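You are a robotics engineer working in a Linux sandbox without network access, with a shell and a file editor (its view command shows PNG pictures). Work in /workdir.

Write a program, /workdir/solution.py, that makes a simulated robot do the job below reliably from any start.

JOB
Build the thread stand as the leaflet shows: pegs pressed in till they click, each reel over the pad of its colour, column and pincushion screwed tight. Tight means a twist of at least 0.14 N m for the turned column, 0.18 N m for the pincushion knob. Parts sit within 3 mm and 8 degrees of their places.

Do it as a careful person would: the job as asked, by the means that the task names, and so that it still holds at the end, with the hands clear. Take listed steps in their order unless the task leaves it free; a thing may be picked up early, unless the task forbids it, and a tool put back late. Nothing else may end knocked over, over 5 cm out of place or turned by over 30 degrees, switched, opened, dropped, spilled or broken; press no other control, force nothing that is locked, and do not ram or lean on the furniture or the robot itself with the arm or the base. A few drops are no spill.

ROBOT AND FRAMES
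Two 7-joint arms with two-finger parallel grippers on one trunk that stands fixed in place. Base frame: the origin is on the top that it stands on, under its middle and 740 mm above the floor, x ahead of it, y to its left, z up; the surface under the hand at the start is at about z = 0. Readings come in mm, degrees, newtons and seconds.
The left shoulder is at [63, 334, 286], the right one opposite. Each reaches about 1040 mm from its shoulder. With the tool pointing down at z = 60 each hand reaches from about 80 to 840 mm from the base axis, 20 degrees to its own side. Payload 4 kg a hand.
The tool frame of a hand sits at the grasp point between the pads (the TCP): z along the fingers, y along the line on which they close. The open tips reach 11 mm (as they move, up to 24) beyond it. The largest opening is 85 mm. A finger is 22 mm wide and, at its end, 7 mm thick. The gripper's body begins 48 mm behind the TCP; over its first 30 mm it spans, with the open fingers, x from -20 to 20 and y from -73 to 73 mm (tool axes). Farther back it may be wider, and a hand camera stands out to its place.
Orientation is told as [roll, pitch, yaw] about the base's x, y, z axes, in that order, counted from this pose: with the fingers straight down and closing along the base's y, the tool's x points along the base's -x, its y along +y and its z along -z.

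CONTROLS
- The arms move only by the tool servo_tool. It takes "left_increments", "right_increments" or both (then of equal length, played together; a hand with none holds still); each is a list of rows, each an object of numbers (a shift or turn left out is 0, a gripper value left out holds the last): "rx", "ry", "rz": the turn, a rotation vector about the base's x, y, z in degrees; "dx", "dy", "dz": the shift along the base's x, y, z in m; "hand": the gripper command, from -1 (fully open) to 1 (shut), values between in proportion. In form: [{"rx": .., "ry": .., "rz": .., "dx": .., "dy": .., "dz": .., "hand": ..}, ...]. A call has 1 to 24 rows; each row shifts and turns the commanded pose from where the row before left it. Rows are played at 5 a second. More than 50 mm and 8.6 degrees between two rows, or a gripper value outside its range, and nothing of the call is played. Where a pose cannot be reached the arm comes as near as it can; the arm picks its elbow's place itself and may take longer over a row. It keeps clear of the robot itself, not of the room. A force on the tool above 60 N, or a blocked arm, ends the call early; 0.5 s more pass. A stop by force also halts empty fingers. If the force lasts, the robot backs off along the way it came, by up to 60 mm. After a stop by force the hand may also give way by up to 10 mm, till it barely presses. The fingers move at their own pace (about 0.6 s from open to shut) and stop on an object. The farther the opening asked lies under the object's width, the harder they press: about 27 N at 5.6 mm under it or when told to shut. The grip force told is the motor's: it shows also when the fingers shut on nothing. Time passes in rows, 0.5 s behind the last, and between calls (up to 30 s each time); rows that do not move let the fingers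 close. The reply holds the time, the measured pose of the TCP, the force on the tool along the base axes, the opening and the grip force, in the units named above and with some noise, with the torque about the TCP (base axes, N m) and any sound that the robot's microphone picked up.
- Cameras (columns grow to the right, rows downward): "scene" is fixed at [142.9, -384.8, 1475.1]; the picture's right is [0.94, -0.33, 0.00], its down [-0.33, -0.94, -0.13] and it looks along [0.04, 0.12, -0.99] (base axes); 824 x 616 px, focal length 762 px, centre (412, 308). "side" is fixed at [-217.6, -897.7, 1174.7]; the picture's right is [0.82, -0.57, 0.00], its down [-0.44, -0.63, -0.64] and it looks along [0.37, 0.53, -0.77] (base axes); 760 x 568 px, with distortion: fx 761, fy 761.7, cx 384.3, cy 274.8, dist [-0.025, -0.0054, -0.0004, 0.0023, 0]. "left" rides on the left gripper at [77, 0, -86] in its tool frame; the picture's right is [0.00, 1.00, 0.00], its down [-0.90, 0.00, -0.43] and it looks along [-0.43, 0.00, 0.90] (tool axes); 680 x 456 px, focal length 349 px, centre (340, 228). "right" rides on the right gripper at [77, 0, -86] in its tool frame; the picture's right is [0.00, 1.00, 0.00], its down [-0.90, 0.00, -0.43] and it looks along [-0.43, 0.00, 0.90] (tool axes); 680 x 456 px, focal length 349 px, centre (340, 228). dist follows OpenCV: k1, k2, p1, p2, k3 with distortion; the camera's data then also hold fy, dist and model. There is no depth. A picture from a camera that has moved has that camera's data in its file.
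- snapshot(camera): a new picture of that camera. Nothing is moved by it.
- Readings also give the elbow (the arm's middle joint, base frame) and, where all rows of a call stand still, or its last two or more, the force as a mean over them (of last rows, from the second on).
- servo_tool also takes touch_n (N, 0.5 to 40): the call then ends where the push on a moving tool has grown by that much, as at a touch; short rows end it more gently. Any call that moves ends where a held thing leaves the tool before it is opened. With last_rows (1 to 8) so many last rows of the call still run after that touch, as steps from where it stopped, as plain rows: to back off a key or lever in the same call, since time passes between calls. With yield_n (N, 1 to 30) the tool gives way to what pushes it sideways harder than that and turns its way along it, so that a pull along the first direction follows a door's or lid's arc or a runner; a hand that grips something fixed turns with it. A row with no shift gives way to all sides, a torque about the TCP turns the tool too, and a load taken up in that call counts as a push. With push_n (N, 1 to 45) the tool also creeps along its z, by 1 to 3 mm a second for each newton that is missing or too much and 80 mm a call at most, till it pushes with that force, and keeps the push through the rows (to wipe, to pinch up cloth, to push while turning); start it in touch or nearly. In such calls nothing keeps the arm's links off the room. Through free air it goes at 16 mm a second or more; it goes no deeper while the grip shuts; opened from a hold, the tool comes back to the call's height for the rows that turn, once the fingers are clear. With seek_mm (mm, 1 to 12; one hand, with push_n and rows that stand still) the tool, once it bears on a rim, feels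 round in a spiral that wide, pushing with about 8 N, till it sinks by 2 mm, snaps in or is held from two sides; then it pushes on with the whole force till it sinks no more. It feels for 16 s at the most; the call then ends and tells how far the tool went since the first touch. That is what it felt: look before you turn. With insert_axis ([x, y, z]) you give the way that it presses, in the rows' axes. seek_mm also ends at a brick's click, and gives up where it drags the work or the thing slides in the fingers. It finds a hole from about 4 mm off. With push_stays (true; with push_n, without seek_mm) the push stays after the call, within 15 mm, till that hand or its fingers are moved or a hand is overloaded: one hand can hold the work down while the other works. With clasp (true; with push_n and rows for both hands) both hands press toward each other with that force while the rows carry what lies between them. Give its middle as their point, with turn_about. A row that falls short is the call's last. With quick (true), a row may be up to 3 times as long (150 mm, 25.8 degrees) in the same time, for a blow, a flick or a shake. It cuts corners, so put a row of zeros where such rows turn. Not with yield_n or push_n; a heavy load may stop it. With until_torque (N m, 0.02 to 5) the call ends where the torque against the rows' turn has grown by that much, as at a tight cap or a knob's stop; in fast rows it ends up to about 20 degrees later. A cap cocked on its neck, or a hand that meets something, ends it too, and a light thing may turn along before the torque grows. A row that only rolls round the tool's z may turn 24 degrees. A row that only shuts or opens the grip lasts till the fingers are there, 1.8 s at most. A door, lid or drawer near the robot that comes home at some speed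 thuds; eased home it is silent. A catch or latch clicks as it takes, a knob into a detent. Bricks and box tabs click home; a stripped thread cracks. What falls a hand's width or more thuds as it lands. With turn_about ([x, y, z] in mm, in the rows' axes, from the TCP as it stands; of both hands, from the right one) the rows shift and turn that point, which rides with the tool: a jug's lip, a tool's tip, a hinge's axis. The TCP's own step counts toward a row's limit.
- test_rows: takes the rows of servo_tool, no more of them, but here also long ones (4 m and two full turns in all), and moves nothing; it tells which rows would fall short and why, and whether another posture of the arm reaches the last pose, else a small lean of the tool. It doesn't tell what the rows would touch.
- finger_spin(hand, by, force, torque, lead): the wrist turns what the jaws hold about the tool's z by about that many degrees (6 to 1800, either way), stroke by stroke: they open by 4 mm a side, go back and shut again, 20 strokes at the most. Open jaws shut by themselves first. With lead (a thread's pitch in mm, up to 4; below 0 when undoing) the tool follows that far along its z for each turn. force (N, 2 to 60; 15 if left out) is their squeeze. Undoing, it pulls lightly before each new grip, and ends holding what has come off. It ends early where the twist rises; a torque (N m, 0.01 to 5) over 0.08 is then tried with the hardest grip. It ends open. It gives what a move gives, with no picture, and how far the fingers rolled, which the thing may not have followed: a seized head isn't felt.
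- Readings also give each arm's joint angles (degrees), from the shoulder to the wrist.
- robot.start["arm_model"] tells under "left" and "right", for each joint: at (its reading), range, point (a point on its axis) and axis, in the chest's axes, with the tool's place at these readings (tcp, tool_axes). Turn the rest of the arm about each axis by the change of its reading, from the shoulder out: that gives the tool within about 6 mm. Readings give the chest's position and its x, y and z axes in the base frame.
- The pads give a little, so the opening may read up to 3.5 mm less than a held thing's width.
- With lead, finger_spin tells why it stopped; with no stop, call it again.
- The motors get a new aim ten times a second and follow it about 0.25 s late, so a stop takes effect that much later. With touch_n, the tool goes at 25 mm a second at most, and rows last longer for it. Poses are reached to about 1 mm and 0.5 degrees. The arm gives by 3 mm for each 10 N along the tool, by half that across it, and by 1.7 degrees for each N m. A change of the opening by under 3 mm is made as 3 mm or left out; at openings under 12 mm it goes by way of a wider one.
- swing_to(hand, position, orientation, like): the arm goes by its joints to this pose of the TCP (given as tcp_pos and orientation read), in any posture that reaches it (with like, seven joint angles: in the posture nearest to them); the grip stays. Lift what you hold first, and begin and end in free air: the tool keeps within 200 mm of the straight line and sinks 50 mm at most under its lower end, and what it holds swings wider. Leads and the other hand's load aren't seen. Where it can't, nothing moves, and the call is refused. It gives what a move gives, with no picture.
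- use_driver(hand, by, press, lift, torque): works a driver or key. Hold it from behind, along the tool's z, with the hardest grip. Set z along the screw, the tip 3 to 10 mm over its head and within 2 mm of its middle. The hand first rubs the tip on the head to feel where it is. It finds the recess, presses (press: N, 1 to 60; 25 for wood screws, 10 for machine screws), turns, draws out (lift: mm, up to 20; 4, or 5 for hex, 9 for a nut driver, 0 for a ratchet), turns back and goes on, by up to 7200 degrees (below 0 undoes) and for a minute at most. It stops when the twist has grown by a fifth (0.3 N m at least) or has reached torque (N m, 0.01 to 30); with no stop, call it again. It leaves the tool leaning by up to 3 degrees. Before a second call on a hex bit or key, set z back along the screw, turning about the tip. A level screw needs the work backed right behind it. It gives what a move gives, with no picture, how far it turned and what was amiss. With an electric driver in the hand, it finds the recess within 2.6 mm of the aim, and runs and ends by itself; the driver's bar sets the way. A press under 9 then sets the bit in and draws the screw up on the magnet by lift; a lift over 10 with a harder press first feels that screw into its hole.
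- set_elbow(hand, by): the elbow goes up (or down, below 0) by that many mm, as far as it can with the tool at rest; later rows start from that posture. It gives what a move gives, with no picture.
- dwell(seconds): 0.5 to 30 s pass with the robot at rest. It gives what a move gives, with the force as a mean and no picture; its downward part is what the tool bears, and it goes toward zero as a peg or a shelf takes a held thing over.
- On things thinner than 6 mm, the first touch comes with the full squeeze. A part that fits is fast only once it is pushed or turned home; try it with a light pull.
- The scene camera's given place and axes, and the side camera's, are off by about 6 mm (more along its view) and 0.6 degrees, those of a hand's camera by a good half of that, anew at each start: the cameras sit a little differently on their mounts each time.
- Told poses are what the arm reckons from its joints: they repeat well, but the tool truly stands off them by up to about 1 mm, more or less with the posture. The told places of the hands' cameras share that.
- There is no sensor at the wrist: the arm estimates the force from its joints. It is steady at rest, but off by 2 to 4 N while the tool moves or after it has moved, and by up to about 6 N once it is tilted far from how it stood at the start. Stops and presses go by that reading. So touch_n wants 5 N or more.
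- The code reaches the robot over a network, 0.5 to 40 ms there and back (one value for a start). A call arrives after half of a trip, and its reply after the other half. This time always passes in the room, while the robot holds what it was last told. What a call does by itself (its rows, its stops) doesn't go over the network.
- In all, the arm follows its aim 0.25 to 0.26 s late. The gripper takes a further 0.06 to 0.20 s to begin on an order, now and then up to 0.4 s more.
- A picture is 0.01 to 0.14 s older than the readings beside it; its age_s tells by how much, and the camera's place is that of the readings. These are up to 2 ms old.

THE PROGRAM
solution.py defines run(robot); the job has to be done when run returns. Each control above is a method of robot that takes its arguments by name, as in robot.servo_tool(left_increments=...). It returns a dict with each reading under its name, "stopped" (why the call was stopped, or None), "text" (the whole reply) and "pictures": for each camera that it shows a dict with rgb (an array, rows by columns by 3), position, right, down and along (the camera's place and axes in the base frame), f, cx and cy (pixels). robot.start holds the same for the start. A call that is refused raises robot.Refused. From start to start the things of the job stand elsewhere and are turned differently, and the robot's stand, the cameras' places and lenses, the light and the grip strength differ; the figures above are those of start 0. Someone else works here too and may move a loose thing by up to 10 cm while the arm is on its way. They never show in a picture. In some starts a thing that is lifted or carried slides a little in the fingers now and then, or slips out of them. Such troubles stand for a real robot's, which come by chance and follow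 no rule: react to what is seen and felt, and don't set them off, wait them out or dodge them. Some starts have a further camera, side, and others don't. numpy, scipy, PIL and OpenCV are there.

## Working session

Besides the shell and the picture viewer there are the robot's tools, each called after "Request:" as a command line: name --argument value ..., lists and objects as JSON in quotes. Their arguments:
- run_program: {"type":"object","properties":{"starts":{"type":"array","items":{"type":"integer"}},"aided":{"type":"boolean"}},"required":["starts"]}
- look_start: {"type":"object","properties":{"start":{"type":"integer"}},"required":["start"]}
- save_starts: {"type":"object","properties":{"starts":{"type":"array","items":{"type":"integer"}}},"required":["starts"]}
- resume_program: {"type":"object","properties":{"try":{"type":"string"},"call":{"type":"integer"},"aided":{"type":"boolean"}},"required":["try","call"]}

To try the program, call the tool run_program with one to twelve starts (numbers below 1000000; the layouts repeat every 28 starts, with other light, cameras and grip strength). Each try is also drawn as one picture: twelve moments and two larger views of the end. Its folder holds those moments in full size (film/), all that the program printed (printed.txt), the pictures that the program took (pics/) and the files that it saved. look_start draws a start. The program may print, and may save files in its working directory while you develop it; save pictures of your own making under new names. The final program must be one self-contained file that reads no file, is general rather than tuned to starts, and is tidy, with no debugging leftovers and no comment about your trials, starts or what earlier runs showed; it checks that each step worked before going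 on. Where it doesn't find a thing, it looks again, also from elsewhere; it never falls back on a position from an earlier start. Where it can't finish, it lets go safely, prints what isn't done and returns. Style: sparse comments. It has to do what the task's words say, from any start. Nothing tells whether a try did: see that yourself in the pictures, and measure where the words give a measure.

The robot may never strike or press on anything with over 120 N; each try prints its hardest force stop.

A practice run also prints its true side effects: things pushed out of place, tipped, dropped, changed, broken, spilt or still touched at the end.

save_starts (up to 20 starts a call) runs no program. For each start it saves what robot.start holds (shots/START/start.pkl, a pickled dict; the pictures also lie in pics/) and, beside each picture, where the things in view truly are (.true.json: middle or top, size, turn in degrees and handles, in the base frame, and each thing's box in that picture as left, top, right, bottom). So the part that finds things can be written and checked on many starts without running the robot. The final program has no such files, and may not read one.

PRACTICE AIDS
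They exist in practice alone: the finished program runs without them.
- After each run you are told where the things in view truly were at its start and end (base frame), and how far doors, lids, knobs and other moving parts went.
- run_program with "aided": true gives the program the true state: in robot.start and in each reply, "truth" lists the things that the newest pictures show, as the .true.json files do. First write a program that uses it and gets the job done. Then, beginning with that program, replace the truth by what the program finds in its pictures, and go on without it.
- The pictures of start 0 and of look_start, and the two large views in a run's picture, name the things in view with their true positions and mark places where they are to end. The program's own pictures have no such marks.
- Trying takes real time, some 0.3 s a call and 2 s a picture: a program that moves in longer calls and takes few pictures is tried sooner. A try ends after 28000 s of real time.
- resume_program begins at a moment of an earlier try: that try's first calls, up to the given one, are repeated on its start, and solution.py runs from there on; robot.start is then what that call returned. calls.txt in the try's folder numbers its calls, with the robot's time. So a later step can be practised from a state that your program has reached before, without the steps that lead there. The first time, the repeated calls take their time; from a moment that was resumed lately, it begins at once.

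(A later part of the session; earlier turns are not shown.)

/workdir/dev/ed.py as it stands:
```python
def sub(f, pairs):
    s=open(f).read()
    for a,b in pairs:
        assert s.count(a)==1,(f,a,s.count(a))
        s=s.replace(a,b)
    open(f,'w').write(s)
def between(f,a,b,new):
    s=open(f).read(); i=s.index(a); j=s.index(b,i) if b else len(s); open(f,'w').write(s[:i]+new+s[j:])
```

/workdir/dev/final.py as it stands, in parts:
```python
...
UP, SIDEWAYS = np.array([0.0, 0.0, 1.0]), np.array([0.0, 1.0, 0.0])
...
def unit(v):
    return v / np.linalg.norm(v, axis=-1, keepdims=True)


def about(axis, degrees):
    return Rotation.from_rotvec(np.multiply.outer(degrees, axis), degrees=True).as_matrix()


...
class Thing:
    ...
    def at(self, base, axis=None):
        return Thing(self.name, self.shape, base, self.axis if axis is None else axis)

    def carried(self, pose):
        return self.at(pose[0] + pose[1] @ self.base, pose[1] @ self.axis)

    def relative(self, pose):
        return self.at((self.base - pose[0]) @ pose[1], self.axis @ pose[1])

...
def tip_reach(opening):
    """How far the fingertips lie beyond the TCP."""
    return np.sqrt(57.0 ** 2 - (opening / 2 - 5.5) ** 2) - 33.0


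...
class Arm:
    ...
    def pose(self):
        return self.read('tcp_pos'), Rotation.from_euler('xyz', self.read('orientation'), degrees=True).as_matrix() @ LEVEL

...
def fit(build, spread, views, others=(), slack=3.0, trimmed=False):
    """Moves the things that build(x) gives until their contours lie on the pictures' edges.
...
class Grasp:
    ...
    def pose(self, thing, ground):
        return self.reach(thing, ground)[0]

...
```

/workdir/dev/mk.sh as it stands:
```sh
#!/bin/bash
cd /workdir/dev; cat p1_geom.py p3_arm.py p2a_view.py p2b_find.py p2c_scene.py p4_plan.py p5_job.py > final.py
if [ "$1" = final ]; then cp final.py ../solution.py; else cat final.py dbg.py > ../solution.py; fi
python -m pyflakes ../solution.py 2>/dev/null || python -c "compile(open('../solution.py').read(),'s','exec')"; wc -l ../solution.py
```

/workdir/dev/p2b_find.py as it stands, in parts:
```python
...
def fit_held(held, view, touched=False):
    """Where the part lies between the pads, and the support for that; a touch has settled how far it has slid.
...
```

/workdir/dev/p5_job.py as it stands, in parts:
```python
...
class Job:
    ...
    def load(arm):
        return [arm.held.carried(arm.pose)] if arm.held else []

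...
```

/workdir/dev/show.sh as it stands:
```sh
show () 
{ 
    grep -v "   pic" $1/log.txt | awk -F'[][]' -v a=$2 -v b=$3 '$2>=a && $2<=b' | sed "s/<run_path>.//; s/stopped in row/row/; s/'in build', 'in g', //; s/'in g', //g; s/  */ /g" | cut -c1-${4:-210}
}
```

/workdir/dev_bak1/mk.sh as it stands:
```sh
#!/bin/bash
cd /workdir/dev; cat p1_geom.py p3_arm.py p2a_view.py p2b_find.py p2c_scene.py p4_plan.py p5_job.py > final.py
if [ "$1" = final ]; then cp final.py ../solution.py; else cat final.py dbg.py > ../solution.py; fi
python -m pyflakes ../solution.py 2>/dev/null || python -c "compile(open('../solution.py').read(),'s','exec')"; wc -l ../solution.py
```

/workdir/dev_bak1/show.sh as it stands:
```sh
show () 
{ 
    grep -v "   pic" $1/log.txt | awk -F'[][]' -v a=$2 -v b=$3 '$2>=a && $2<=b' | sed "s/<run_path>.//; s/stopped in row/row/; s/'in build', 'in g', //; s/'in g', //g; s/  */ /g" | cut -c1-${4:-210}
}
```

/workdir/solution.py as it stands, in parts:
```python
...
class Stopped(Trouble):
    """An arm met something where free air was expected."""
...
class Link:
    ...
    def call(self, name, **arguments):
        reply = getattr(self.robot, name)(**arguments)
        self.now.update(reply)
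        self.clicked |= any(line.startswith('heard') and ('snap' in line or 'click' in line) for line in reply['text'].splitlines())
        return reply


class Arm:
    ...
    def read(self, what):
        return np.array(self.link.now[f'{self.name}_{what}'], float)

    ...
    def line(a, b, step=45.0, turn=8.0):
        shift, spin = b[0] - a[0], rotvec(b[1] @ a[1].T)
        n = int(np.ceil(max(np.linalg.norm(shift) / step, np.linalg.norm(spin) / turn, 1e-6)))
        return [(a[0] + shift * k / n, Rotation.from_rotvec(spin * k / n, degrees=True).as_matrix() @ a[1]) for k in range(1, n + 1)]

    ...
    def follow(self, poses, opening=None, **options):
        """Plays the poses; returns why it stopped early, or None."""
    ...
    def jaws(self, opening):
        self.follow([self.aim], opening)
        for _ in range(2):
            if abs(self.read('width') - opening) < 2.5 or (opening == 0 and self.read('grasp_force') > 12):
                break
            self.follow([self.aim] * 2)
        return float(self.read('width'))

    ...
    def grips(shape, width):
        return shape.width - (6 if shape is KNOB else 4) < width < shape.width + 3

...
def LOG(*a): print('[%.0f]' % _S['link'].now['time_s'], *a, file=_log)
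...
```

View /workdir/my/m1.png

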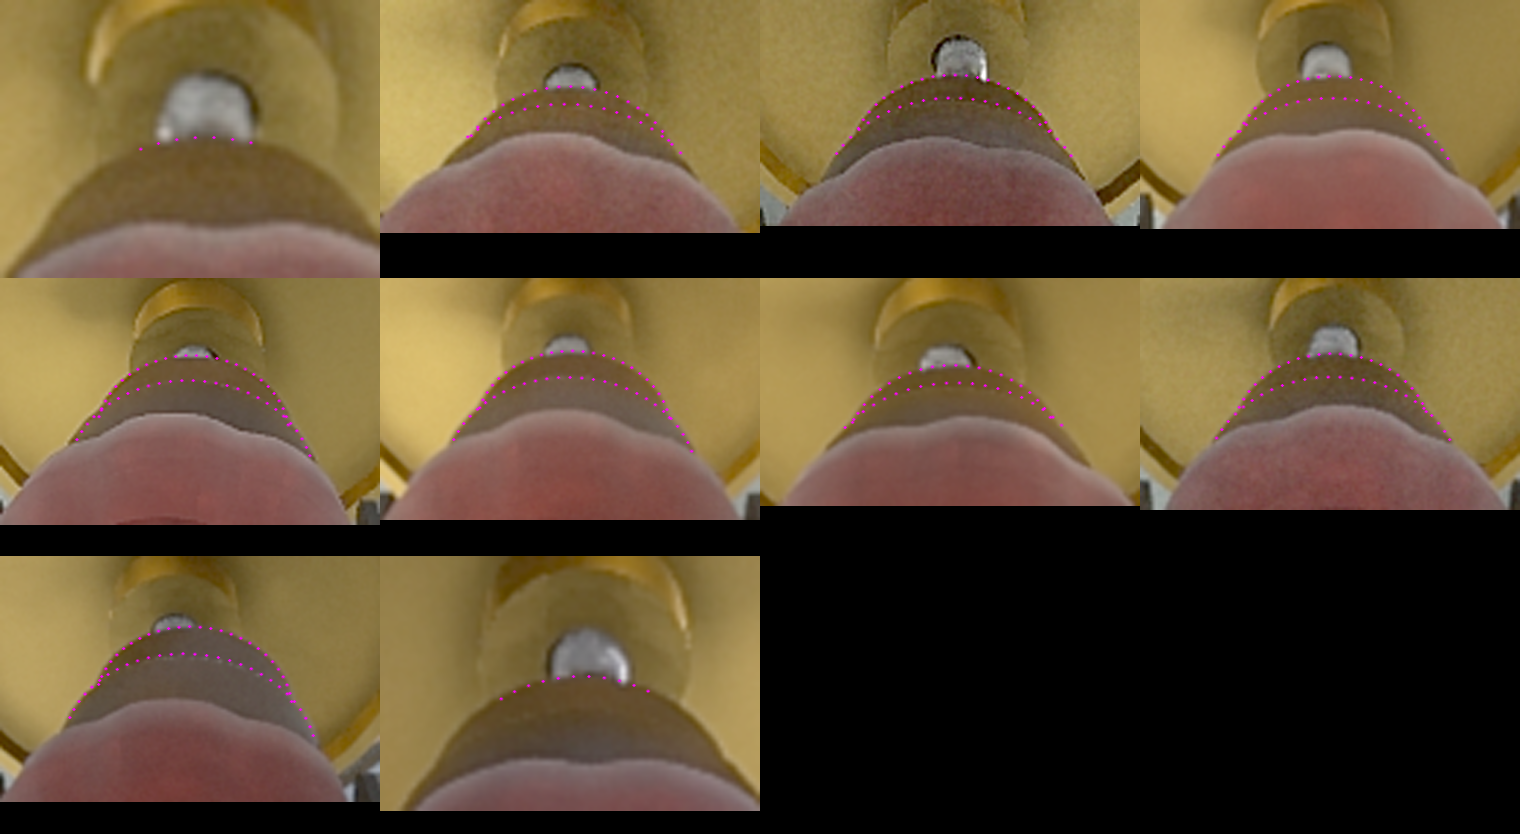

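```bash
cd /workdir/dev; export OMP_NUM_THREADS=1 OPENBLAS_NUM_THREADS=1; python - <<'E'
from ed import *
between('p2b_find.py','def fit_held','def fit_height','''def fit_held(held, view, touched=False):
    """Where the part lies between the pads, and the support for that; a touch has settled how far it has slid."""
    down, pads = -unit(view.pose[1][2] * [1, 0, 1]), UP * (tip_reach(held.shape.width) - 10)

    def fitted(slide, tilt):
        def build(x):
            turn = about(SIDEWAYS, tilt + x[3])
            shift = np.cross(down, SIDEWAYS) * x[0] + SIDEWAYS * x[1] + down * (slide + x[2])
            return [held.at(pads + turn @ (held.base - pads) + shift, turn @ held.axis).carried(view.pose)]

        x, _, support = fit(build, [2.0 if touched else 1.0, 0.4, 0.6 if touched else 1.5, 2.0], [view])
        return build(x)[0].relative(view.pose), support - 0.04 * sum([slide != 0, slide < -4, tilt != 0])

    fits = []
    for tilt in (0, 6, -6, 12, -12, 20, -20):
        if all(support < 0.7 for _, support in fits):
            fits += [fitted(slide, tilt) for slide in ((0,) if touched else (0, 4, 8, 12, 17, -4, -8, -12))]
    return max(fits, key=lambda entry: entry[1])


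''')
E
cd ../runs; . ../dev/show.sh; grep -h "held knob\|held column" 01[014]_start*/log.txt | sed 's/.*held \([a-z]*\).*tt\([0-9]*\) base.* S\([0-9.]*\).*/\1 \2 \3/' | sort | awk '{printf "%s/%s/%s ", substr($1,1,1),$2,$3}'; echo; python - <<'E'
import json,glob
for f in sorted(glob.glob('/workdir/runs/017_start108/pics/*.true.json'))[:0]: pass
E
show 017_start108 0 2000 170 | grep -n "row\|heard" | grep -v "snap\|torque asked" | cut -c1-170 | head -30; ls 017_start108 017_start108/pics | head -30
```

```text
[/held/knob [/held/knob [/held/knob [/held/knob [/held/knob [/held/knob [/held/knob [/held/knob [/held/knob [/held/knob [/held/knob [/held/knob [/held/column [/held/column [/held/column [/held/column [/held/column [/held/column [/held/column [/held/column [/held/column [/held/column [/held/knob [/held/knob [/held/knob [/held/knob [/held/knob [/held/knob [/held/knob [/held/knob [/held/knob [/held/column [/held/column [/held/column 
6:[44] test_rows every row is in reach
20:[109] #59 servo_tool r {'touch_n': 7.0} [288.8 252. 96.6] F [-0.3 -0.6 -0.9] Tz 0.00 w 7.5 row 4 (right hand): the force on the tool changed by as much as 
24:[116] #66 servo_tool r {'touch_n': 7.0} [288.6 251.8 89.2] F [ 1.6 -3.8 2. ] Tz 0.06 w 7.5 row 5 (right hand): the force on the tool changed by as much as 
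36:[143] #86 servo_tool r {'touch_n': 7.0} [236.7 290.5 87.9] F [-1. -1. 2.1] Tz 0.03 w 8.2 row 5 (right hand): the force on the tool changed by as much as 
40:[155] #97 servo_tool r {'touch_n': 7.0} [236.2 290.5 114.4] F [-0.2 -0.8 1.6] Tz -0.21 w 0.0 row 6 (right hand): the force on the tool changed by as much as 
54:[193] #127 servo_tool r {'touch_n': 7.0} [185.7 252. 114.4] F [-0.8 -0.9 2.5] Tz 0.11 w 0.0 row 5 (right hand): the force on the tool changed by as much as 
74:[238] #156 servo_tool r {'touch_n': 7.0} [270.8 193.2 96.8] F [ 0.4 -0.4 1.2] Tz 0.16 w 7.5 row 5 (right hand): the force on the tool changed by as much as 
78:[246] #164 servo_tool r {'touch_n': 7.0} [269.5 191.4 89.7] F [ 0.4 -1.3 3.1] Tz 0.17 w 7.5 row 5 (right hand): the force on the tool changed by as much as 
90:[279] #185 servo_tool l {'touch_n': 7.0} [290.4 253. 75. ] F [-0.3 -0.7 -1. ] Tz -0.03 w 32.0 row 17 (left hand): the force on the tool changed by as much as 
101:[306] #205 servo_tool l {'touch_n': 7.0} [239.1 289.8 74.9] F [-0.3 -0.3 1.3] Tz -0.01 w 31.6 row 17 (left hand): the force on the tool changed by as much as 
112:[333] #223 servo_tool l {'touch_n': 7.0} [185. 248.4 73.1] F [-1. -1. 0.7] Tz -0.03 w 30.9 row 17 (left hand): the force on the tool changed by as much as 
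124:[367] #244 servo_tool l {'touch_n': 7.0} [209.5 186.7 73.8] F [-1.5 -0.3 0.6] Tz -0.07 w 32.0 row 17 (left hand): the force on the tool changed by as much as 
135:[397] #264 servo_tool l {'touch_n': 7.0} [269.7 189.5 75.2] F [-1.6 0. 0.7] Tz -0.08 w 31.3 row 17 (left hand): the force on the tool changed by as much as 
146:[428] #285 servo_tool r {'touch_n': 7.0} [236.8 235.1 110.1] F [ 1.3 -0.8 1.2] Tz 0.13 w 24.8 row 4 (right hand): the force on the tool changed by as much as 
017_start108:
calls.txt
film
film.png
log.txt
pics
printed.txt
solution.py

017_start108/pics:
000_left.json
000_left.png
000_right.json
000_right.png
000_scene.json
000_scene.png
000_side.json
000_side.png
010_left.json
010_left.png
012_left.json
012_left.png
015_left.json
015_left.png
017_left.json
017_left.png
019_right.json
019_right.png
021_right.json
021_right.png
```

```bash
cd /workdir/runs; . ../dev/show.sh; show 017_start108 0 400 250 | grep -v "swing\|set_elbow" | awk -F'[][]' '$2>255 || /parts/' | grep "parts\|refit\|grasp\|servo" | cut -c1-330 | head -32; python - <<'E'
import json
for t in json.load(open('/workdir/shots/24/pics/000_scene.true.json')) if 0 else []: print(t)
E
ls ../shots/24 ../shots/24/* | head -12
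```

```text
[78] parts 13 peg[126, 71, 42]/1 peg[126, -29, 42]/0 peg[125, 21, 42]/0 peg[125, -79, 42]/0 peg[125, -129, 42]/0 gre[192, 516, 31]/1 red[256, 595, 31]/1 whi[52, 600, 23]/1 yel[115, 507, 31]/1 blu[28, 441, 23]/1 col[200, 71, 62]/0 kno[309, -121, 33]/0
[260] grasp left spin 165.0 lean -10 False 32 q [-39. 25. 14. 117. -3. 47. 27.]
[260] refit red reel [254.9 593.7 30. ] t0.1 err [-0.1 -0.3 -1. ] tt0 S0.87 moved [-1.3 -0.9 -0.7] 12
[264] #175 servo_tool l {'touch_n': 7.0} [256.1 594.5 49.8] F [-0.7 0. 0.3] Tz 0.10 w 45.2 
[273] #181 servo_tool l {'touch_n': 7.0} [289.4 253.7 136.5] F [-0.7 -0.1 -0.9] Tz 0.13 w 32.0 
[279] #185 servo_tool l {'touch_n': 7.0} [290.4 253. 75. ] F [-0.3 -0.7 -1. ] Tz -0.03 w 32.0 row 17 (left hand): the force on the tool changed by as much as 
[285] grasp left spin 180.0 lean -20 False 32 q [-46. 20. 23. 133. -2. 47. 21.]
[285] refit yellow reel [113.8 505.6 30.4] t0.0 err [ 0.8 -0.4 -0.6] tt0 S0.94 moved [-0.9 -1.3 -0.3] 12
[289] #192 servo_tool l {'touch_n': 7.0} [115.7 508.2 49.1] F [-1.3 -0.5 1.2] Tz -0.10 w 44.9 
[300] #201 servo_tool l {'touch_n': 7.0} [239.5 289.7 136.1] F [ 0.4 -0.2 0.3] Tz 0.14 w 31.6 
[306] #205 servo_tool l {'touch_n': 7.0} [239.1 289.8 74.9] F [-0.3 -0.3 1.3] Tz -0.01 w 31.6 row 17 (left hand): the force on the tool changed by as much as 
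[312] grasp left spin 165.0 lean -30 False 32 q [-34. 30. 14. 119. 2. 60. 17.]
[312] refit green reel [190.5 514.5 30.3] t0.1 err [-0.5 -0.5 -0.7] tt0 S0.87 moved [-1.3 -1.1 -0.5] 12
[316] #212 servo_tool l {'touch_n': 7.0} [195.4 516.2 48.9] F [-1.7 0.9 1. ] Tz 0.20 w 45.6 
[327] #219 servo_tool l {'touch_n': 7.0} [186.1 247. 134.2] F [-0.7 -1.3 -1.4] Tz 0.00 w 30.9 
[333] #223 servo_tool l {'touch_n': 7.0} [185. 248.4 73.1] F [-1. -1. 0.7] Tz -0.03 w 30.9 row 17 (left hand): the force on the tool changed by as much as 
[343] grasp left spin 105.0 lean -30 False 32 q [-77. 27. 40. 138. -16. 52. 22.]
[343] refit blue reel [ 27.8 439.9 22.7] t0.1 err [-0.2 -0.1 -0.3] tt0 S0.93 moved [-0.3 -1.5 0. ] 12
[347] #231 servo_tool l {'touch_n': 7.0} [ 26. 444.2 41.6] F [-0.7 -1.1 0. ] Tz 0.13 w 45.2 
[360] #240 servo_tool l {'touch_n': 7.0} [210. 186.4 134.3] F [-0.9 0.2 -0.4] Tz 0.18 w 32.0 
[367] #244 servo_tool l {'touch_n': 7.0} [209.5 186.7 73.8] F [-1.5 -0.3 0.6] Tz -0.07 w 32.0 row 17 (left hand): the force on the tool changed by as much as 
[375] grasp left spin 255.0 lean -10 False 32 q [-74. 22. 18. 127. -4. 42. 30.]
[375] refit white reel [ 50.6 599.7 22.3] t0.1 err [ 0.6 0.7 -0.7] tt0 S0.98 moved [-1.3 -0.6 -1.2] 12
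[379] #251 servo_tool l {'touch_n': 7.0} [ 50.9 601.9 42. ] F [-1. -0.9 -0.2] Tz 0.03 w 44.9 
[391] #260 servo_tool l {'touch_n': 7.0} [270.4 190.6 136.3] F [-1.1 -1.3 -0.9] Tz -0.01 w 31.3 
[397] #264 servo_tool l {'touch_n': 7.0} [269.7 189.5 75.2] F [-1.6 0. 0.7] Tz -0.08 w 31.3 row 17 (left hand): the force on the tool changed by as much as 
../shots/24/start.pkl

../shots/24:
pics
start.pkl

../shots/24/pics:
000_left.json
000_left.png
000_left.true.json
000_right.json
000_right.png
```

View /workdir/runs/017_start108/film.png

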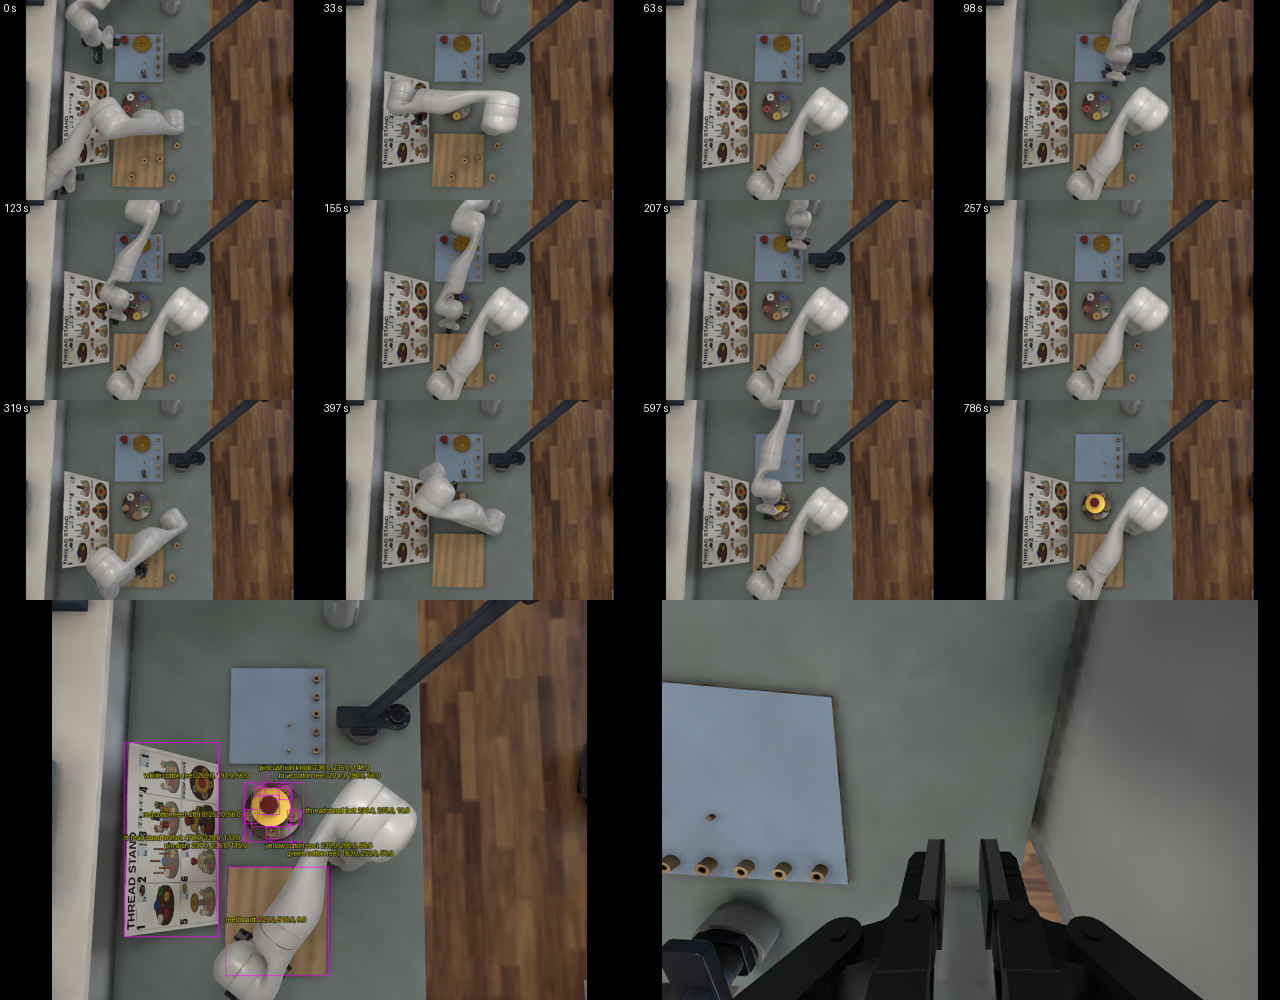

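```bash
cd /workdir/dev; cat > inject.py <<'E'

# ---- fault injection
_rng = np.random.default_rng(); _count = collections.Counter()
_travel = Arm.travel
def _tv(self, poses, opening=None):
    import sys
    names = [f.name for f in traceback.extract_stack()]
    if self.held and ('carry' in names or 'take' in names) and _count[self.held.name] < 2 and sum(_count.values()) < 4:
        p = {'peg': .12, 'column': .35, 'dish': .35, 'knob': .35}.get(self.held.name, .14) * (0.3 if 'take' in names else 1)
        if _rng.random() < p:
            _count[self.held.name] += 1
            fine = [pose for a, b in zip([self.aim] + poses, poses) for pose in self.line(a, b, 49.0, 8.4)]
            k = int(_rng.integers(len(fine) // 2 if 'take' in names else 1, len(fine) + 1)); k = min(k, len(fine) - 1)
            if k > 20: self.follow(fine[:k - 18]); fine = fine[k - 18:]; k = 18
            part = fine[:k + 3]; part += part[-1:] * (k + 4 - len(part))
            rows = self.rows(part); rows[k]['hand'] = 1 - 2 * (self.held.shape.width + 7) / 85
            self.link.call('servo_tool', **{self.name + '_increments': rows}); self.aim = self.pose; self.parked = False
            LOG('INJECT drop', self.held.name, self.pose[0]); self.jaws(0.0)
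            if not self.grips(self.held.shape, self.read('width')): raise Stopped('injected')
            return _travel(self, [self.aim] + fine[k + 3:] + poses[-1:], opening)
    return _travel(self, poses, opening)
Arm.travel = _tv
E
./mk.sh; cat inject.py >> ../solution.py
```

```text
2020 ../solution.py
```

Request:
run_program --starts '[104,110,111,112,113,114,115,116,117,118]' --aided true

```text
start 104: the program ran to its end; ended at 1337 s after 694 calls; force stops 0; side effects: none; picture: runs/018_start104/film.png
truly, at the start (base frame, mm): thread stand foot middle [350.0, -159.0, 18.0], turned -170.0 degrees; red cotton reel middle [329.0, 170.0, 31.0], turned 8.0 degrees; yellow cotton reel middle [272.0, 195.0, 31.0], turned -69.0 degrees; green cotton reel middle [410.0, 9.0, 31.0], turned -105.0 degrees; blue cotton reel middle [118.0, -8.0, 23.0], turned 44.0 degrees; white cotton reel middle [157.0, 113.0, 23.0], turned 22.0 degrees; pin dish middle [322.0, -559.0, 16.0], turned -119.0 degrees; wooden peg middle [225.0, -330.0, 42.0], turned -90.0 degrees; wooden peg middle [225.0, -380.0, 42.0], turned -90.0 degrees; wooden peg middle [225.0, -430.0, 42.0], turned -90.0 degrees; wooden peg middle [225.0, -480.0, 42.0], turned -90.0 degrees; wooden peg middle [225.0, -530.0, 42.0], turned -90.0 degrees; turned column middle [300.0, -330.0, 63.0], turned -90.0 degrees; pincushion knob middle [410.0, -306.0, 33.0], turned -153.0 degrees; reel board middle [330.0, 100.0, 9.0], turned -90.0 degrees; thread stand board middle [330.0, -430.0, 12.0], turned -90.0 degrees
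truly, at the end (base frame, mm): thread stand foot middle [350.0, -159.0, 18.0], turned -170.0 degrees; red cotton reel middle [340.0, -105.0, 56.0], turned -6.0 degrees; yellow cotton reel middle [295.0, -151.0, 56.0], turned -43.0 degrees; green cotton reel middle [326.0, -208.0, 56.0], turned -103.0 degrees; blue cotton reel middle [390.0, -197.0, 56.0], turned 79.0 degrees; white cotton reel middle [398.0, -134.0, 56.0], turned -20.0 degrees; pin dish middle [350.0, -159.0, 115.0], turned -44.0 degrees; wooden peg middle [340.0, -105.0, 56.0], turned -101.0 degrees; wooden peg middle [295.0, -151.0, 56.0], turned -77.0 degrees; wooden peg middle [325.0, -209.0, 56.0], turned -45.0 degrees; wooden peg middle [389.0, -197.0, 56.0], turned -26.0 degrees; wooden peg middle [398.0, -133.0, 56.0], turned -29.0 degrees; turned column middle [350.0, -159.0, 77.0], turned 24.0 degrees; pincushion knob middle [350.0, -159.0, 148.0], turned -108.0 degrees; thread stand board middle [329.0, -429.0, 12.0], turned -90.0 degrees; reel board middle [330.0, 100.0, 9.0], turned -90.0 degrees
Setback: injected.
Setback: the left arm fell short.
Setback: injected.
Setback: the column is not where it was.
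Setback: the foot is not where it was.
Setback: the foot is not where it was.
Setback: the foot is not where it was.
Setback: the left arm stopped in row 6 (left hand): the held thing left the tool.
Setback: injected.
The thread stand is built.
sim 1337 s, real 1923 s

start 110: the program ran to its end; ended at 1061 s after 668 calls; force stops 0; side effects: none; picture: runs/018_start110/film.png
truly, at the start (base frame, mm): thread stand foot middle [309.0, -152.0, 18.0], turned -84.0 degrees; red cotton reel middle [351.0, 145.0, 31.0], turned -179.0 degrees; yellow cotton reel middle [167.0, 115.0, 23.0], turned -117.0 degrees; green cotton reel middle [398.0, -4.0, 31.0], turned 173.0 degrees; blue cotton reel middle [132.0, -10.0, 23.0], turned 169.0 degrees; white cotton reel middle [203.0, 198.0, 31.0], turned -165.0 degrees; pin dish middle [315.0, -508.0, 16.0], turned -90.0 degrees; wooden peg middle [225.0, -330.0, 42.0], turned -90.0 degrees; wooden peg middle [225.0, -380.0, 42.0], turned -90.0 degrees; wooden peg middle [225.0, -430.0, 42.0], turned -90.0 degrees; wooden peg middle [225.0, -480.0, 42.0], turned -90.0 degrees; wooden peg middle [225.0, -530.0, 42.0], turned -90.0 degrees; turned column middle [300.0, -330.0, 63.0], turned -90.0 degrees; pincushion knob middle [329.0, -398.0, 33.0], turned -5.0 degrees; thread stand leaflet middle [589.0, -68.0, 133.0], turned -88.0 degrees; reel board middle [330.0, 100.0, 9.0], turned -90.0 degrees
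truly, at the end (base frame, mm): thread stand foot middle [309.0, -152.0, 18.0], turned -84.0 degrees; red cotton reel middle [254.0, -157.0, 56.0], turned -164.0 degrees; yellow cotton reel middle [298.0, -205.0, 56.0], turned 169.0 degrees; green cotton reel middle [357.0, -180.0, 56.0], turned 180.0 degrees; blue cotton reel middle [351.0, -116.0, 56.0], turned -149.0 degrees; white cotton reel middle [287.0, -101.0, 56.0], turned 178.0 degrees; pin dish middle [242.0, -284.0, 14.0], turned 23.0 degrees; wooden peg middle [298.0, -205.0, 56.0], turned -88.0 degrees; wooden peg middle [357.0, -180.0, 56.0], turned -75.0 degrees; wooden peg middle [287.0, -101.0, 56.0], turned 92.0 degrees; wooden peg middle [255.0, -157.0, 56.0], turned 0.0 degrees; wooden peg middle [351.0, -115.0, 56.0], turned -41.0 degrees; turned column middle [309.0, -152.0, 77.0], turned -76.0 degrees; pincushion knob middle [330.0, -398.0, 33.0], turned -5.0 degrees; thread stand board middle [331.0, -430.0, 12.0], turned -90.0 degrees; reel board middle [330.0, 100.0, 9.0], turned -90.0 degrees
Setback: injected.
Setback: injected.
Setback: injected.
Setback: injected.
Setback: the dish is out of reach.
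Setback: the dish is out of reach.
Setback: the dish is out of reach.
Setback: the dish is out of reach.
Setback: the dish is out of reach.
Setback: the dish is out of reach.
Setback: the dish is out of reach.
Setback: the dish is out of reach.
Setback: the dish is out of reach.
Giving up: the dish could not be fitted.
Not done: dish, knob.
sim 1061 s, real 1254 s

start 111: the program ran to its end; ended at 2091 s after 1303 calls; force stops 0; side effects: none; picture: runs/018_start111/film.png
truly, at the start (base frame, mm): thread stand foot middle [303.0, -74.0, 18.0], turned -96.0 degrees; red cotton reel middle [300.0, 215.0, 31.0], turned -33.0 degrees; yellow cotton reel middle [181.0, 311.0, 27.0], turned 67.0 degrees; green cotton reel middle [289.0, 369.0, 15.0], turned 174.0 degrees; blue cotton reel middle [124.0, 158.0, 23.0], turned -123.0 degrees; white cotton reel middle [235.0, 200.0, 31.0], turned -90.0 degrees; pin dish middle [310.0, -397.0, 16.0], turned 134.0 degrees; wooden peg middle [225.0, -230.0, 42.0], turned -90.0 degrees; wooden peg middle [225.0, -280.0, 42.0], turned -90.0 degrees; wooden peg middle [225.0, -330.0, 42.0], turned -90.0 degrees; wooden peg middle [225.0, -380.0, 42.0], turned -90.0 degrees; wooden peg middle [225.0, -430.0, 42.0], turned -90.0 degrees; turned column middle [300.0, -230.0, 63.0], turned -90.0 degrees; pincushion knob middle [403.0, -277.0, 33.0], turned -170.0 degrees; thread stand leaflet middle [600.0, -107.0, 133.0], turned -89.0 degrees; reel board middle [330.0, 200.0, 9.0], turned -90.0 degrees
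truly, at the end (base frame, mm): thread stand foot middle [303.0, -74.0, 18.0], turned -96.0 degrees; red cotton reel middle [249.0, -67.0, 56.0], turned -38.0 degrees; yellow cotton reel middle [280.0, -124.0, 56.0], turned 80.0 degrees; green cotton reel middle [344.0, -110.0, 56.0], turned 44.0 degrees; blue cotton reel middle [351.0, -46.0, 56.0], turned -162.0 degrees; white cotton reel middle [292.0, -19.0, 56.0], turned -125.0 degrees; pin dish middle [309.0, -397.0, 16.0], turned 133.0 degrees; wooden peg middle [292.0, -20.0, 56.0], turned 152.0 degrees; wooden peg middle [281.0, -124.0, 56.0], turned -75.0 degrees; wooden peg middle [351.0, -47.0, 56.0], turned -1.0 degrees; wooden peg middle [344.0, -111.0, 56.0], turned -93.0 degrees; wooden peg middle [249.0, -68.0, 56.0], turned -9.0 degrees; turned column middle [278.0, -56.0, 37.0], turned -148.0 degrees; pincushion knob middle [403.0, -277.0, 33.0], turned -170.0 degrees; thread stand board middle [330.0, -330.0, 12.0], turned -90.0 degrees; reel board middle [331.0, 201.0, 9.0], turned -90.0 degrees
Setback: the peg in the red pad is not in its place.
Setback: injected.
Setback: injected.
Setback: the fingers did not get hold of the peg.
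Setback: the fingers did not get hold of the yellow reel.
Setback: injected.
Setback: the fingers did not get hold of the yellow reel.
Setback: the fingers did not get hold of the yellow reel.
Setback: the fingers did not get hold of the yellow reel.
Setback: injected.
Setback: the column is not to be seen.
Setback: the column is not to be seen.
Setback: the column is not to be seen.
Setback: the column is not to be seen.
Setback: the column is not to be seen.
Setback: the column is not to be seen.
Setback: the column is not to be seen.
Setback: the column is not to be seen.
Setback: the column is not to be seen.
Setback: the column is not to be seen.
Giving up: the column could not be fitted.
Not done: column, dish, knob.
sim 2091 s, real 2034 s

start 112: the program ran to its end; ended at 886 s after 413 calls; force stops 0; side effects: none; picture: runs/018_start112/film.png
truly, at the start (base frame, mm): thread stand foot middle [358.0, -145.0, 18.0], turned 97.0 degrees; red cotton reel middle [381.0, 148.0, 31.0], turned 84.0 degrees; yellow cotton reel middle [152.0, 214.0, 23.0], turned -110.0 degrees; green cotton reel middle [324.0, 262.0, 23.0], turned -54.0 degrees; blue cotton reel middle [222.0, 33.0, 31.0], turned 61.0 degrees; white cotton reel middle [159.0, 126.0, 23.0], turned 177.0 degrees; pin dish middle [324.0, -586.0, 14.0], turned -34.0 degrees; wooden peg middle [225.0, -330.0, 42.0], turned -90.0 degrees; wooden peg middle [225.0, -380.0, 42.0], turned -90.0 degrees; wooden peg middle [225.0, -430.0, 42.0], turned -90.0 degrees; wooden peg middle [225.0, -480.0, 42.0], turned -90.0 degrees; wooden peg middle [225.0, -530.0, 42.0], turned -90.0 degrees; turned column middle [300.0, -330.0, 63.0], turned -90.0 degrees; pincushion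 knob middle [380.0, -346.0, 33.0], turned -164.0 degrees; thread stand board middle [330.0, -430.0, 12.0], turned -90.0 degrees; reel board middle [330.0, 100.0, 9.0], turned -90.0 degrees
truly, at the end (base frame, mm): thread stand foot middle [358.0, -146.0, 18.0], turned 97.0 degrees; red cotton reel middle [413.0, -139.0, 56.0], turned 115.0 degrees; yellow cotton reel middle [369.0, -92.0, 56.0], turned -177.0 degrees; green cotton reel middle [311.0, -118.0, 56.0], turned -107.0 degrees; blue cotton reel middle [318.0, -183.0, 56.0], turned 66.0 degrees; white cotton reel middle [381.0, -196.0, 56.0], turned 118.0 degrees; pin dish middle [359.0, -146.0, 115.0], turned 16.0 degrees; wooden peg middle [413.0, -139.0, 56.0], turned -85.0 degrees; wooden peg middle [369.0, -92.0, 56.0], turned -74.0 degrees; wooden peg middle [310.0, -119.0, 56.0], turned -42.0 degrees; wooden peg middle [318.0, -183.0, 56.0], turned -20.0 degrees; wooden peg middle [381.0, -196.0, 56.0], turned -29.0 degrees; turned column middle [358.0, -146.0, 77.0], turned -67.0 degrees; pincushion knob middle [358.0, -146.0, 148.0], turned -134.0 degrees; thread stand board middle [331.0, -430.0, 12.0], turned -90.0 degrees; reel board middle [330.0, 100.0, 9.0], turned -90.0 degrees
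Setback: injected.
The thread stand is built.
sim 886 s, real 1462 s

start 113: the program ran to its end; ended at 1138 s after 574 calls; force stops 0; side effects: none; picture: runs/018_start113/film.png
truly, at the start (base frame, mm): thread stand foot middle [267.0, 188.0, 18.0], turned -87.0 degrees; red cotton reel middle [247.0, 605.0, 26.0], turned -105.0 degrees; yellow cotton reel middle [215.0, 517.0, 31.0], turned 149.0 degrees; green cotton reel middle [252.0, 350.0, 31.0], turned 165.0 degrees; blue cotton reel middle [170.0, 404.0, 31.0], turned -25.0 degrees; white cotton reel middle [110.0, 531.0, 23.0], turned 175.0 degrees; pin dish middle [271.0, -220.0, 15.0], turned -142.0 degrees; wooden peg middle [175.0, 20.0, 42.0], turned -90.0 degrees; wooden peg middle [175.0, -30.0, 42.0], turned -90.0 degrees; wooden peg middle [175.0, -80.0, 42.0], turned -90.0 degrees; wooden peg middle [175.0, -130.0, 42.0], turned -90.0 degrees; wooden peg middle [175.0, -180.0, 42.0], turned -90.0 degrees; turned column middle [250.0, 20.0, 63.0], turned -90.0 degrees; pincushion knob middle [358.0, -35.0, 33.0], turned 42.0 degrees; thread stand board middle [280.0, -80.0, 12.0], turned -90.0 degrees; thread stand leaflet middle [565.0, 157.0, 133.0], turned -90.0 degrees
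truly, at the end (base frame, mm): thread stand foot middle [267.0, 188.0, 18.0], turned -87.0 degrees; red cotton reel middle [212.0, 185.0, 56.0], turned 95.0 degrees; yellow cotton reel middle [253.0, 135.0, 56.0], turned 87.0 degrees; green cotton reel middle [314.0, 159.0, 56.0], turned 154.0 degrees; blue cotton reel middle [310.0, 223.0, 56.0], turned -64.0 degrees; white cotton reel middle [248.0, 240.0, 56.0], turned 157.0 degrees; pin dish middle [267.0, 189.0, 115.0], turned -97.0 degrees; wooden peg middle [248.0, 240.0, 56.0], turned 179.0 degrees; wooden peg middle [252.0, 135.0, 56.0], turned -103.0 degrees; wooden peg middle [313.0, 158.0, 56.0], turned -102.0 degrees; wooden peg middle [310.0, 223.0, 56.0], turned -78.0 degrees; wooden peg middle [212.0, 186.0, 56.0], turned 138.0 degrees; turned column middle [267.0, 188.0, 77.0], turned -115.0 degrees; pincushion knob middle [267.0, 188.0, 148.0], turned 84.0 degrees; reel board middle [280.0, 450.0, 9.0], turned -90.0 degrees; thread stand board middle [281.0, -82.0, 12.0], turned -90.0 degrees
Setback: the peg in the red pad is not in its place.
Setback: injected.
Setback: the fingers did not get hold of the peg.
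Setback: injected.
Setback: injected.
The thread stand is built.
sim 1138 s, real 1687 s

start 114: the program ran to its end; ended at 1005 s after 590 calls; force stops 0; side effects: none; picture: runs/018_start114/film.png
truly, at the start (base frame, mm): thread stand foot middle [292.0, -70.0, 18.0], turned 73.0 degrees; red cotton reel middle [359.0, 211.0, 31.0], turned -113.0 degrees; yellow cotton reel middle [160.0, 235.0, 23.0], turned 95.0 degrees; green cotton reel middle [377.0, 280.0, 31.0], turned 133.0 degrees; blue cotton reel middle [157.0, 174.0, 15.0], turned 78.0 degrees; white cotton reel middle [164.0, 298.0, 15.0], turned -95.0 degrees; pin dish middle [302.0, -451.0, 16.0], turned -89.0 degrees; wooden peg middle [225.0, -230.0, 42.0], turned -90.0 degrees; wooden peg middle [225.0, -280.0, 42.0], turned -90.0 degrees; wooden peg middle [225.0, -330.0, 42.0], turned -90.0 degrees; wooden peg middle [225.0, -380.0, 42.0], turned -90.0 degrees; wooden peg middle [225.0, -430.0, 42.0], turned -90.0 degrees; turned column middle [300.0, -230.0, 63.0], turned -90.0 degrees; pincushion knob middle [391.0, -220.0, 33.0], turned -128.0 degrees; thread stand leaflet middle [603.0, -21.0, 133.0], turned -84.0 degrees; thread stand board middle [330.0, -330.0, 12.0], turned -90.0 degrees
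truly, at the end (base frame, mm): thread stand foot middle [292.0, -70.0, 18.0], turned 73.0 degrees; red cotton reel middle [359.0, 211.0, 31.0], turned -113.0 degrees; yellow cotton reel middle [160.0, 235.0, 23.0], turned 95.0 degrees; green cotton reel middle [377.0, 280.0, 31.0], turned 133.0 degrees; blue cotton reel middle [157.0, 174.0, 15.0], turned 78.0 degrees; white cotton reel middle [164.0, 298.0, 15.0], turned -95.0 degrees; pin dish middle [301.0, -450.0, 16.0], turned -90.0 degrees; wooden peg middle [344.0, -86.0, 56.0], turned -104.0 degrees; wooden peg middle [324.0, -25.0, 56.0], turned 119.0 degrees; wooden peg middle [259.0, -25.0, 56.0], turned -88.0 degrees; wooden peg middle [240.0, -87.0, 56.0], turned -40.0 degrees; wooden peg middle [338.0, -183.0, 4.0], turned 101.0 degrees; turned column middle [300.0, -229.0, 63.0], turned -90.0 degrees; pincushion knob middle [391.0, -220.0, 33.0], turned -129.0 degrees; thread stand board middle [329.0, -329.0, 12.0], turned -90.0 degrees; reel board middle [330.0, 200.0, 9.0], turned -90.0 degrees
Setback: injected.
Setback: injected.
Setback: the right arm stopped in row 12 (right hand): the held thing left the tool.
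Setback: the peg is out of reach.
Setback: the peg is out of reach.
Setback: the peg is out of reach.
Setback: the peg is out of reach.
Setback: the peg is out of reach.
Setback: the peg is out of reach.
Setback: the peg is out of reach.
Setback: the peg is out of reach.
Setback: the peg is out of reach.
Setback: the peg is out of reach.
Setback: the peg is out of reach.
Giving up: the peg in the white pad could not be fitted.
Not done: peg in the white pad, red reel, yellow reel, green reel, blue reel, white reel, column, dish, knob.
sim 1004 s, real 1024 s

start 115: the program ran to its end; ended at 975 s after 474 calls; force stops 0; side effects: none; picture: runs/018_start115/film.png
truly, at the start (base frame, mm): thread stand foot middle [300.0, 134.0, 18.0], turned -65.0 degrees; red cotton reel middle [292.0, 510.0, 31.0], turned 12.0 degrees; yellow cotton reel middle [157.0, 530.0, 23.0], turned -125.0 degrees; green cotton reel middle [296.0, 276.0, 31.0], turned -26.0 degrees; blue cotton reel middle [163.0, 356.0, 16.0], turned 95.0 degrees; white cotton reel middle [147.0, 441.0, 23.0], turned 33.0 degrees; pin dish middle [319.0, -264.0, 16.0], turned 177.0 degrees; wooden peg middle [225.0, -30.0, 42.0], turned -90.0 degrees; wooden peg middle [225.0, -80.0, 42.0], turned -90.0 degrees; wooden peg middle [225.0, -130.0, 42.0], turned -90.0 degrees; wooden peg middle [225.0, -180.0, 42.0], turned -90.0 degrees; wooden peg middle [225.0, -230.0, 42.0], turned -90.0 degrees; turned column middle [300.0, -30.0, 63.0], turned -90.0 degrees; pincushion knob middle [344.0, -98.0, 33.0], turned -113.0 degrees; thread stand leaflet middle [590.0, 219.0, 133.0], turned -93.0 degrees; reel board middle [330.0, 400.0, 9.0], turned -90.0 degrees
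truly, at the end (base frame, mm): thread stand foot middle [300.0, 135.0, 18.0], turned -65.0 degrees; red cotton reel middle [249.0, 112.0, 56.0], turned -45.0 degrees; yellow cotton reel middle [307.0, 80.0, 56.0], turned 137.0 degrees; green cotton reel middle [353.0, 124.0, 56.0], turned -22.0 degrees; blue cotton reel middle [327.0, 182.0, 56.0], turned 142.0 degrees; white cotton reel middle [262.0, 175.0, 56.0], turned 7.0 degrees; pin dish middle [299.0, 135.0, 115.0], turned -153.0 degrees; wooden peg middle [250.0, 111.0, 56.0], turned -76.0 degrees; wooden peg middle [306.0, 80.0, 56.0], turned -97.0 degrees; wooden peg middle [353.0, 124.0, 56.0], turned -47.0 degrees; wooden peg middle [326.0, 183.0, 56.0], turned -44.0 degrees; wooden peg middle [262.0, 175.0, 56.0], turned -45.0 degrees; turned column middle [300.0, 135.0, 77.0], turned -91.0 degrees; pincushion knob middle [300.0, 135.0, 148.0], turned -92.0 degrees; reel board middle [330.0, 400.0, 9.0], turned -90.0 degrees; thread stand board middle [328.0, -130.0, 12.0], turned -90.0 degrees
Setback: injected.
Setback: injected.
The thread stand is built.
sim 975 s, real 1513 s

start 116: the program ran to its end; ended at 1771 s after 1044 calls; force stops 0; side effects: none; picture: runs/018_start116/film.png
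truly, at the start (base frame, mm): thread stand foot middle [220.0, -20.0, 18.0], turned -80.0 degrees; red cotton reel middle [277.0, 312.0, 31.0], turned 158.0 degrees; yellow cotton reel middle [161.0, 318.0, 31.0], turned -161.0 degrees; green cotton reel middle [336.0, 183.0, 31.0], turned -154.0 degrees; blue cotton reel middle [66.0, 160.0, 23.0], turned 40.0 degrees; white cotton reel middle [225.0, 369.0, 31.0], turned 37.0 degrees; pin dish middle [265.0, -439.0, 13.0], turned 142.0 degrees; wooden peg middle [175.0, -180.0, 42.0], turned -90.0 degrees; wooden peg middle [175.0, -230.0, 42.0], turned -90.0 degrees; wooden peg middle [175.0, -280.0, 42.0], turned -90.0 degrees; wooden peg middle [175.0, -330.0, 42.0], turned -90.0 degrees; wooden peg middle [175.0, -380.0, 42.0], turned -90.0 degrees; turned column middle [250.0, -180.0, 63.0], turned -90.0 degrees; pincushion knob middle [313.0, -280.0, 33.0], turned 94.0 degrees; thread stand leaflet middle [531.0, 81.0, 133.0], turned -89.0 degrees; thread stand board middle [280.0, -280.0, 12.0], turned -90.0 degrees
truly, at the end (base frame, mm): thread stand foot middle [176.0, 15.0, 18.0], turned -63.0 degrees; red cotton reel middle [128.0, -11.0, 56.0], turned 130.0 degrees; yellow cotton reel middle [186.0, -39.0, 56.0], turned -132.0 degrees; green cotton reel middle [231.0, 7.0, 56.0], turned -134.0 degrees; blue cotton reel middle [201.0, 64.0, 56.0], turned 173.0 degrees; white cotton reel middle [137.0, 53.0, 56.0], turned -57.0 degrees; pin dish middle [177.0, 15.0, 115.0], turned -120.0 degrees; wooden peg middle [127.0, -10.0, 56.0], turned -94.0 degrees; wooden peg middle [185.0, -39.0, 56.0], turned -72.0 degrees; wooden peg middle [230.0, 7.0, 56.0], turned -148.0 degrees; wooden peg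 middle [201.0, 64.0, 56.0], turned 75.0 degrees; wooden peg middle [137.0, 54.0, 56.0], turned -174.0 degrees; turned column middle [176.0, 15.0, 77.0], turned -68.0 degrees; pincushion knob middle [272.0, -36.0, -4.0], turned -67.0 degrees; thread stand board middle [256.0, -331.0, 12.0], turned -86.0 degrees; reel board middle [280.0, 250.0, 9.0], turned -90.0 degrees
Setback: injected.
Setback: injected.
Setback: injected.
Setback: the knob is not to be seen.
Setback: the foot is not to be seen.
Setback: the knob is not to be seen.
Setback: the knob is not to be seen.
Setback: the knob is not to be seen.
Setback: the knob is not to be seen.
Setback: the knob is not to be seen.
Setback: the knob is not to be seen.
Setback: the knob is not to be seen.
Setback: the knob is not to be seen.
Giving up: the knob could not be fitted.
Not done: knob.
sim 1771 s, real 3376 s

start 117: the program ran to its end; ended at 1061 s after 521 calls; force stops 0; side effects: none; picture: runs/018_start117/film.png
truly, at the start (base frame, mm): thread stand foot middle [339.0, -171.0, 18.0], turned -163.0 degrees; red cotton reel middle [302.0, 199.0, 31.0], turned -96.0 degrees; yellow cotton reel middle [201.0, 218.0, 31.0], turned 123.0 degrees; green cotton reel middle [381.0, -2.0, 31.0], turned 180.0 degrees; blue cotton reel middle [146.0, 23.0, 23.0], turned -19.0 degrees; white cotton reel middle [157.0, 107.0, 15.0], turned 102.0 degrees; pin dish middle [319.0, -536.0, 16.0], turned -178.0 degrees; wooden peg middle [225.0, -330.0, 42.0], turned -90.0 degrees; wooden peg middle [225.0, -380.0, 42.0], turned -90.0 degrees; wooden peg middle [225.0, -430.0, 42.0], turned -90.0 degrees; wooden peg middle [225.0, -480.0, 42.0], turned -90.0 degrees; wooden peg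 middle [225.0, -530.0, 42.0], turned -90.0 degrees; turned column middle [300.0, -330.0, 63.0], turned -90.0 degrees; pincushion knob middle [394.0, -352.0, 33.0], turned 75.0 degrees; thread stand board middle [330.0, -430.0, 12.0], turned -90.0 degrees; thread stand leaflet middle [596.0, -88.0, 133.0], turned -96.0 degrees
truly, at the end (base frame, mm): thread stand foot middle [338.0, -171.0, 18.0], turned -164.0 degrees; red cotton reel middle [324.0, -119.0, 56.0], turned -130.0 degrees; yellow cotton reel middle [284.0, -170.0, 56.0], turned 42.0 degrees; green cotton reel middle [319.0, -223.0, 56.0], turned 136.0 degrees; blue cotton reel middle [382.0, -205.0, 56.0], turned 5.0 degrees; white cotton reel middle [384.0, -140.0, 56.0], turned -137.0 degrees; pin dish middle [339.0, -172.0, 115.0], turned -134.0 degrees; wooden peg middle [323.0, -119.0, 56.0], turned -104.0 degrees; wooden peg middle [283.0, -170.0, 56.0], turned -78.0 degrees; wooden peg middle [320.0, -223.0, 56.0], turned -65.0 degrees; wooden peg middle [382.0, -205.0, 56.0], turned -31.0 degrees; wooden peg middle [384.0, -141.0, 56.0], turned -3.0 degrees; turned column middle [338.0, -171.0, 77.0], turned -76.0 degrees; pincushion knob middle [338.0, -171.0, 148.0], turned 114.0 degrees; thread stand board middle [330.0, -429.0, 12.0], turned -90.0 degrees; reel board middle [330.0, 100.0, 9.0], turned -90.0 degrees
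Setback: the peg in the white pad is not in its place.
Setback: injected.
Setback: injected.
Setback: injected.
The thread stand is built.
sim 1061 s, real 1653 s

start 118: the program ran to its end; ended at 1957 s after 1040 calls; force stops 0; side effects: none; picture: runs/018_start118/film.png
truly, at the start (base frame, mm): thread stand foot middle [282.0, -112.0, 18.0], turned 113.0 degrees; red cotton reel middle [327.0, 174.0, 31.0], turned 12.0 degrees; yellow cotton reel middle [176.0, 276.0, 31.0], turned 14.0 degrees; green cotton reel middle [236.0, 327.0, 15.0], turned -178.0 degrees; blue cotton reel middle [74.0, 85.0, 23.0], turned 47.0 degrees; white cotton reel middle [179.0, 192.0, 31.0], turned -81.0 degrees; pin dish middle [265.0, -458.0, 16.0], turned -90.0 degrees; wooden peg middle [175.0, -280.0, 42.0], turned -90.0 degrees; wooden peg middle [175.0, -330.0, 42.0], turned -90.0 degrees; wooden peg middle [175.0, -380.0, 42.0], turned -90.0 degrees; wooden peg middle [175.0, -430.0, 42.0], turned -90.0 degrees; wooden peg middle [175.0, -480.0, 42.0], turned -90.0 degrees; turned column middle [250.0, -280.0, 63.0], turned -90.0 degrees; pincushion knob middle [336.0, -319.0, 33.0], turned 147.0 degrees; thread stand leaflet middle [539.0, -82.0, 133.0], turned -91.0 degrees; thread stand board middle [280.0, -380.0, 12.0], turned -90.0 degrees
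truly, at the end (base frame, mm): thread stand foot middle [282.0, -112.0, 18.0], turned 113.0 degrees; red cotton reel middle [327.0, 174.0, 31.0], turned 12.0 degrees; yellow cotton reel middle [176.0, 276.0, 31.0], turned 14.0 degrees; green cotton reel middle [236.0, 327.0, 15.0], turned -178.0 degrees; blue cotton reel middle [74.0, 85.0, 23.0], turned 47.0 degrees; white cotton reel middle [179.0, 192.0, 31.0], turned -81.0 degrees; pin dish middle [265.0, -457.0, 16.0], turned -90.0 degrees; wooden peg middle [332.0, -90.0, 56.0], turned -164.0 degrees; wooden peg middle [280.0, 7.0, 4.0], turned -96.0 degrees; wooden peg middle [228.0, -99.0, 56.0], turned -28.0 degrees; wooden peg middle [318.0, -153.0, 56.0], turned -31.0 degrees; wooden peg middle [277.0, -57.0, 56.0], turned 11.0 degrees; turned column middle [250.0, -278.0, 63.0], turned -90.0 degrees; pincushion knob middle [336.0, -318.0, 33.0], turned 147.0 degrees; thread stand board middle [280.0, -379.0, 12.0], turned -90.0 degrees; reel board middle [280.0, 150.0, 9.0], turned -90.0 degrees
Setback: the peg in the yellow pad is not in its place.
Setback: the fingers met something on the way to the peg.
Setback: the peg is not where it was.
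Setback: the peg is not where it was.
Setback: injected.
Setback: the peg is not where it was.
Setback: the fingers met something on the way to the peg.
Setback: the peg is not to be seen.
Setback: the peg is not to be seen.
Setback: the peg is not to be seen.
Setback: the peg is not to be seen.
Setback: the peg is not where it was.
Setback: the peg is not to be seen.
Setback: the peg is not where it was.
Setback: the peg is not where it was.
Setback: the peg is not to be seen.
Setback: the peg is not to be seen.
Setback: the peg is not to be seen.
Giving up: the peg in the blue pad could not be fitted.
Not done: peg in the blue pad, red reel, yellow reel, green reel, blue reel, white reel, column, dish, knob.
sim 1957 s, real 1968 s
```

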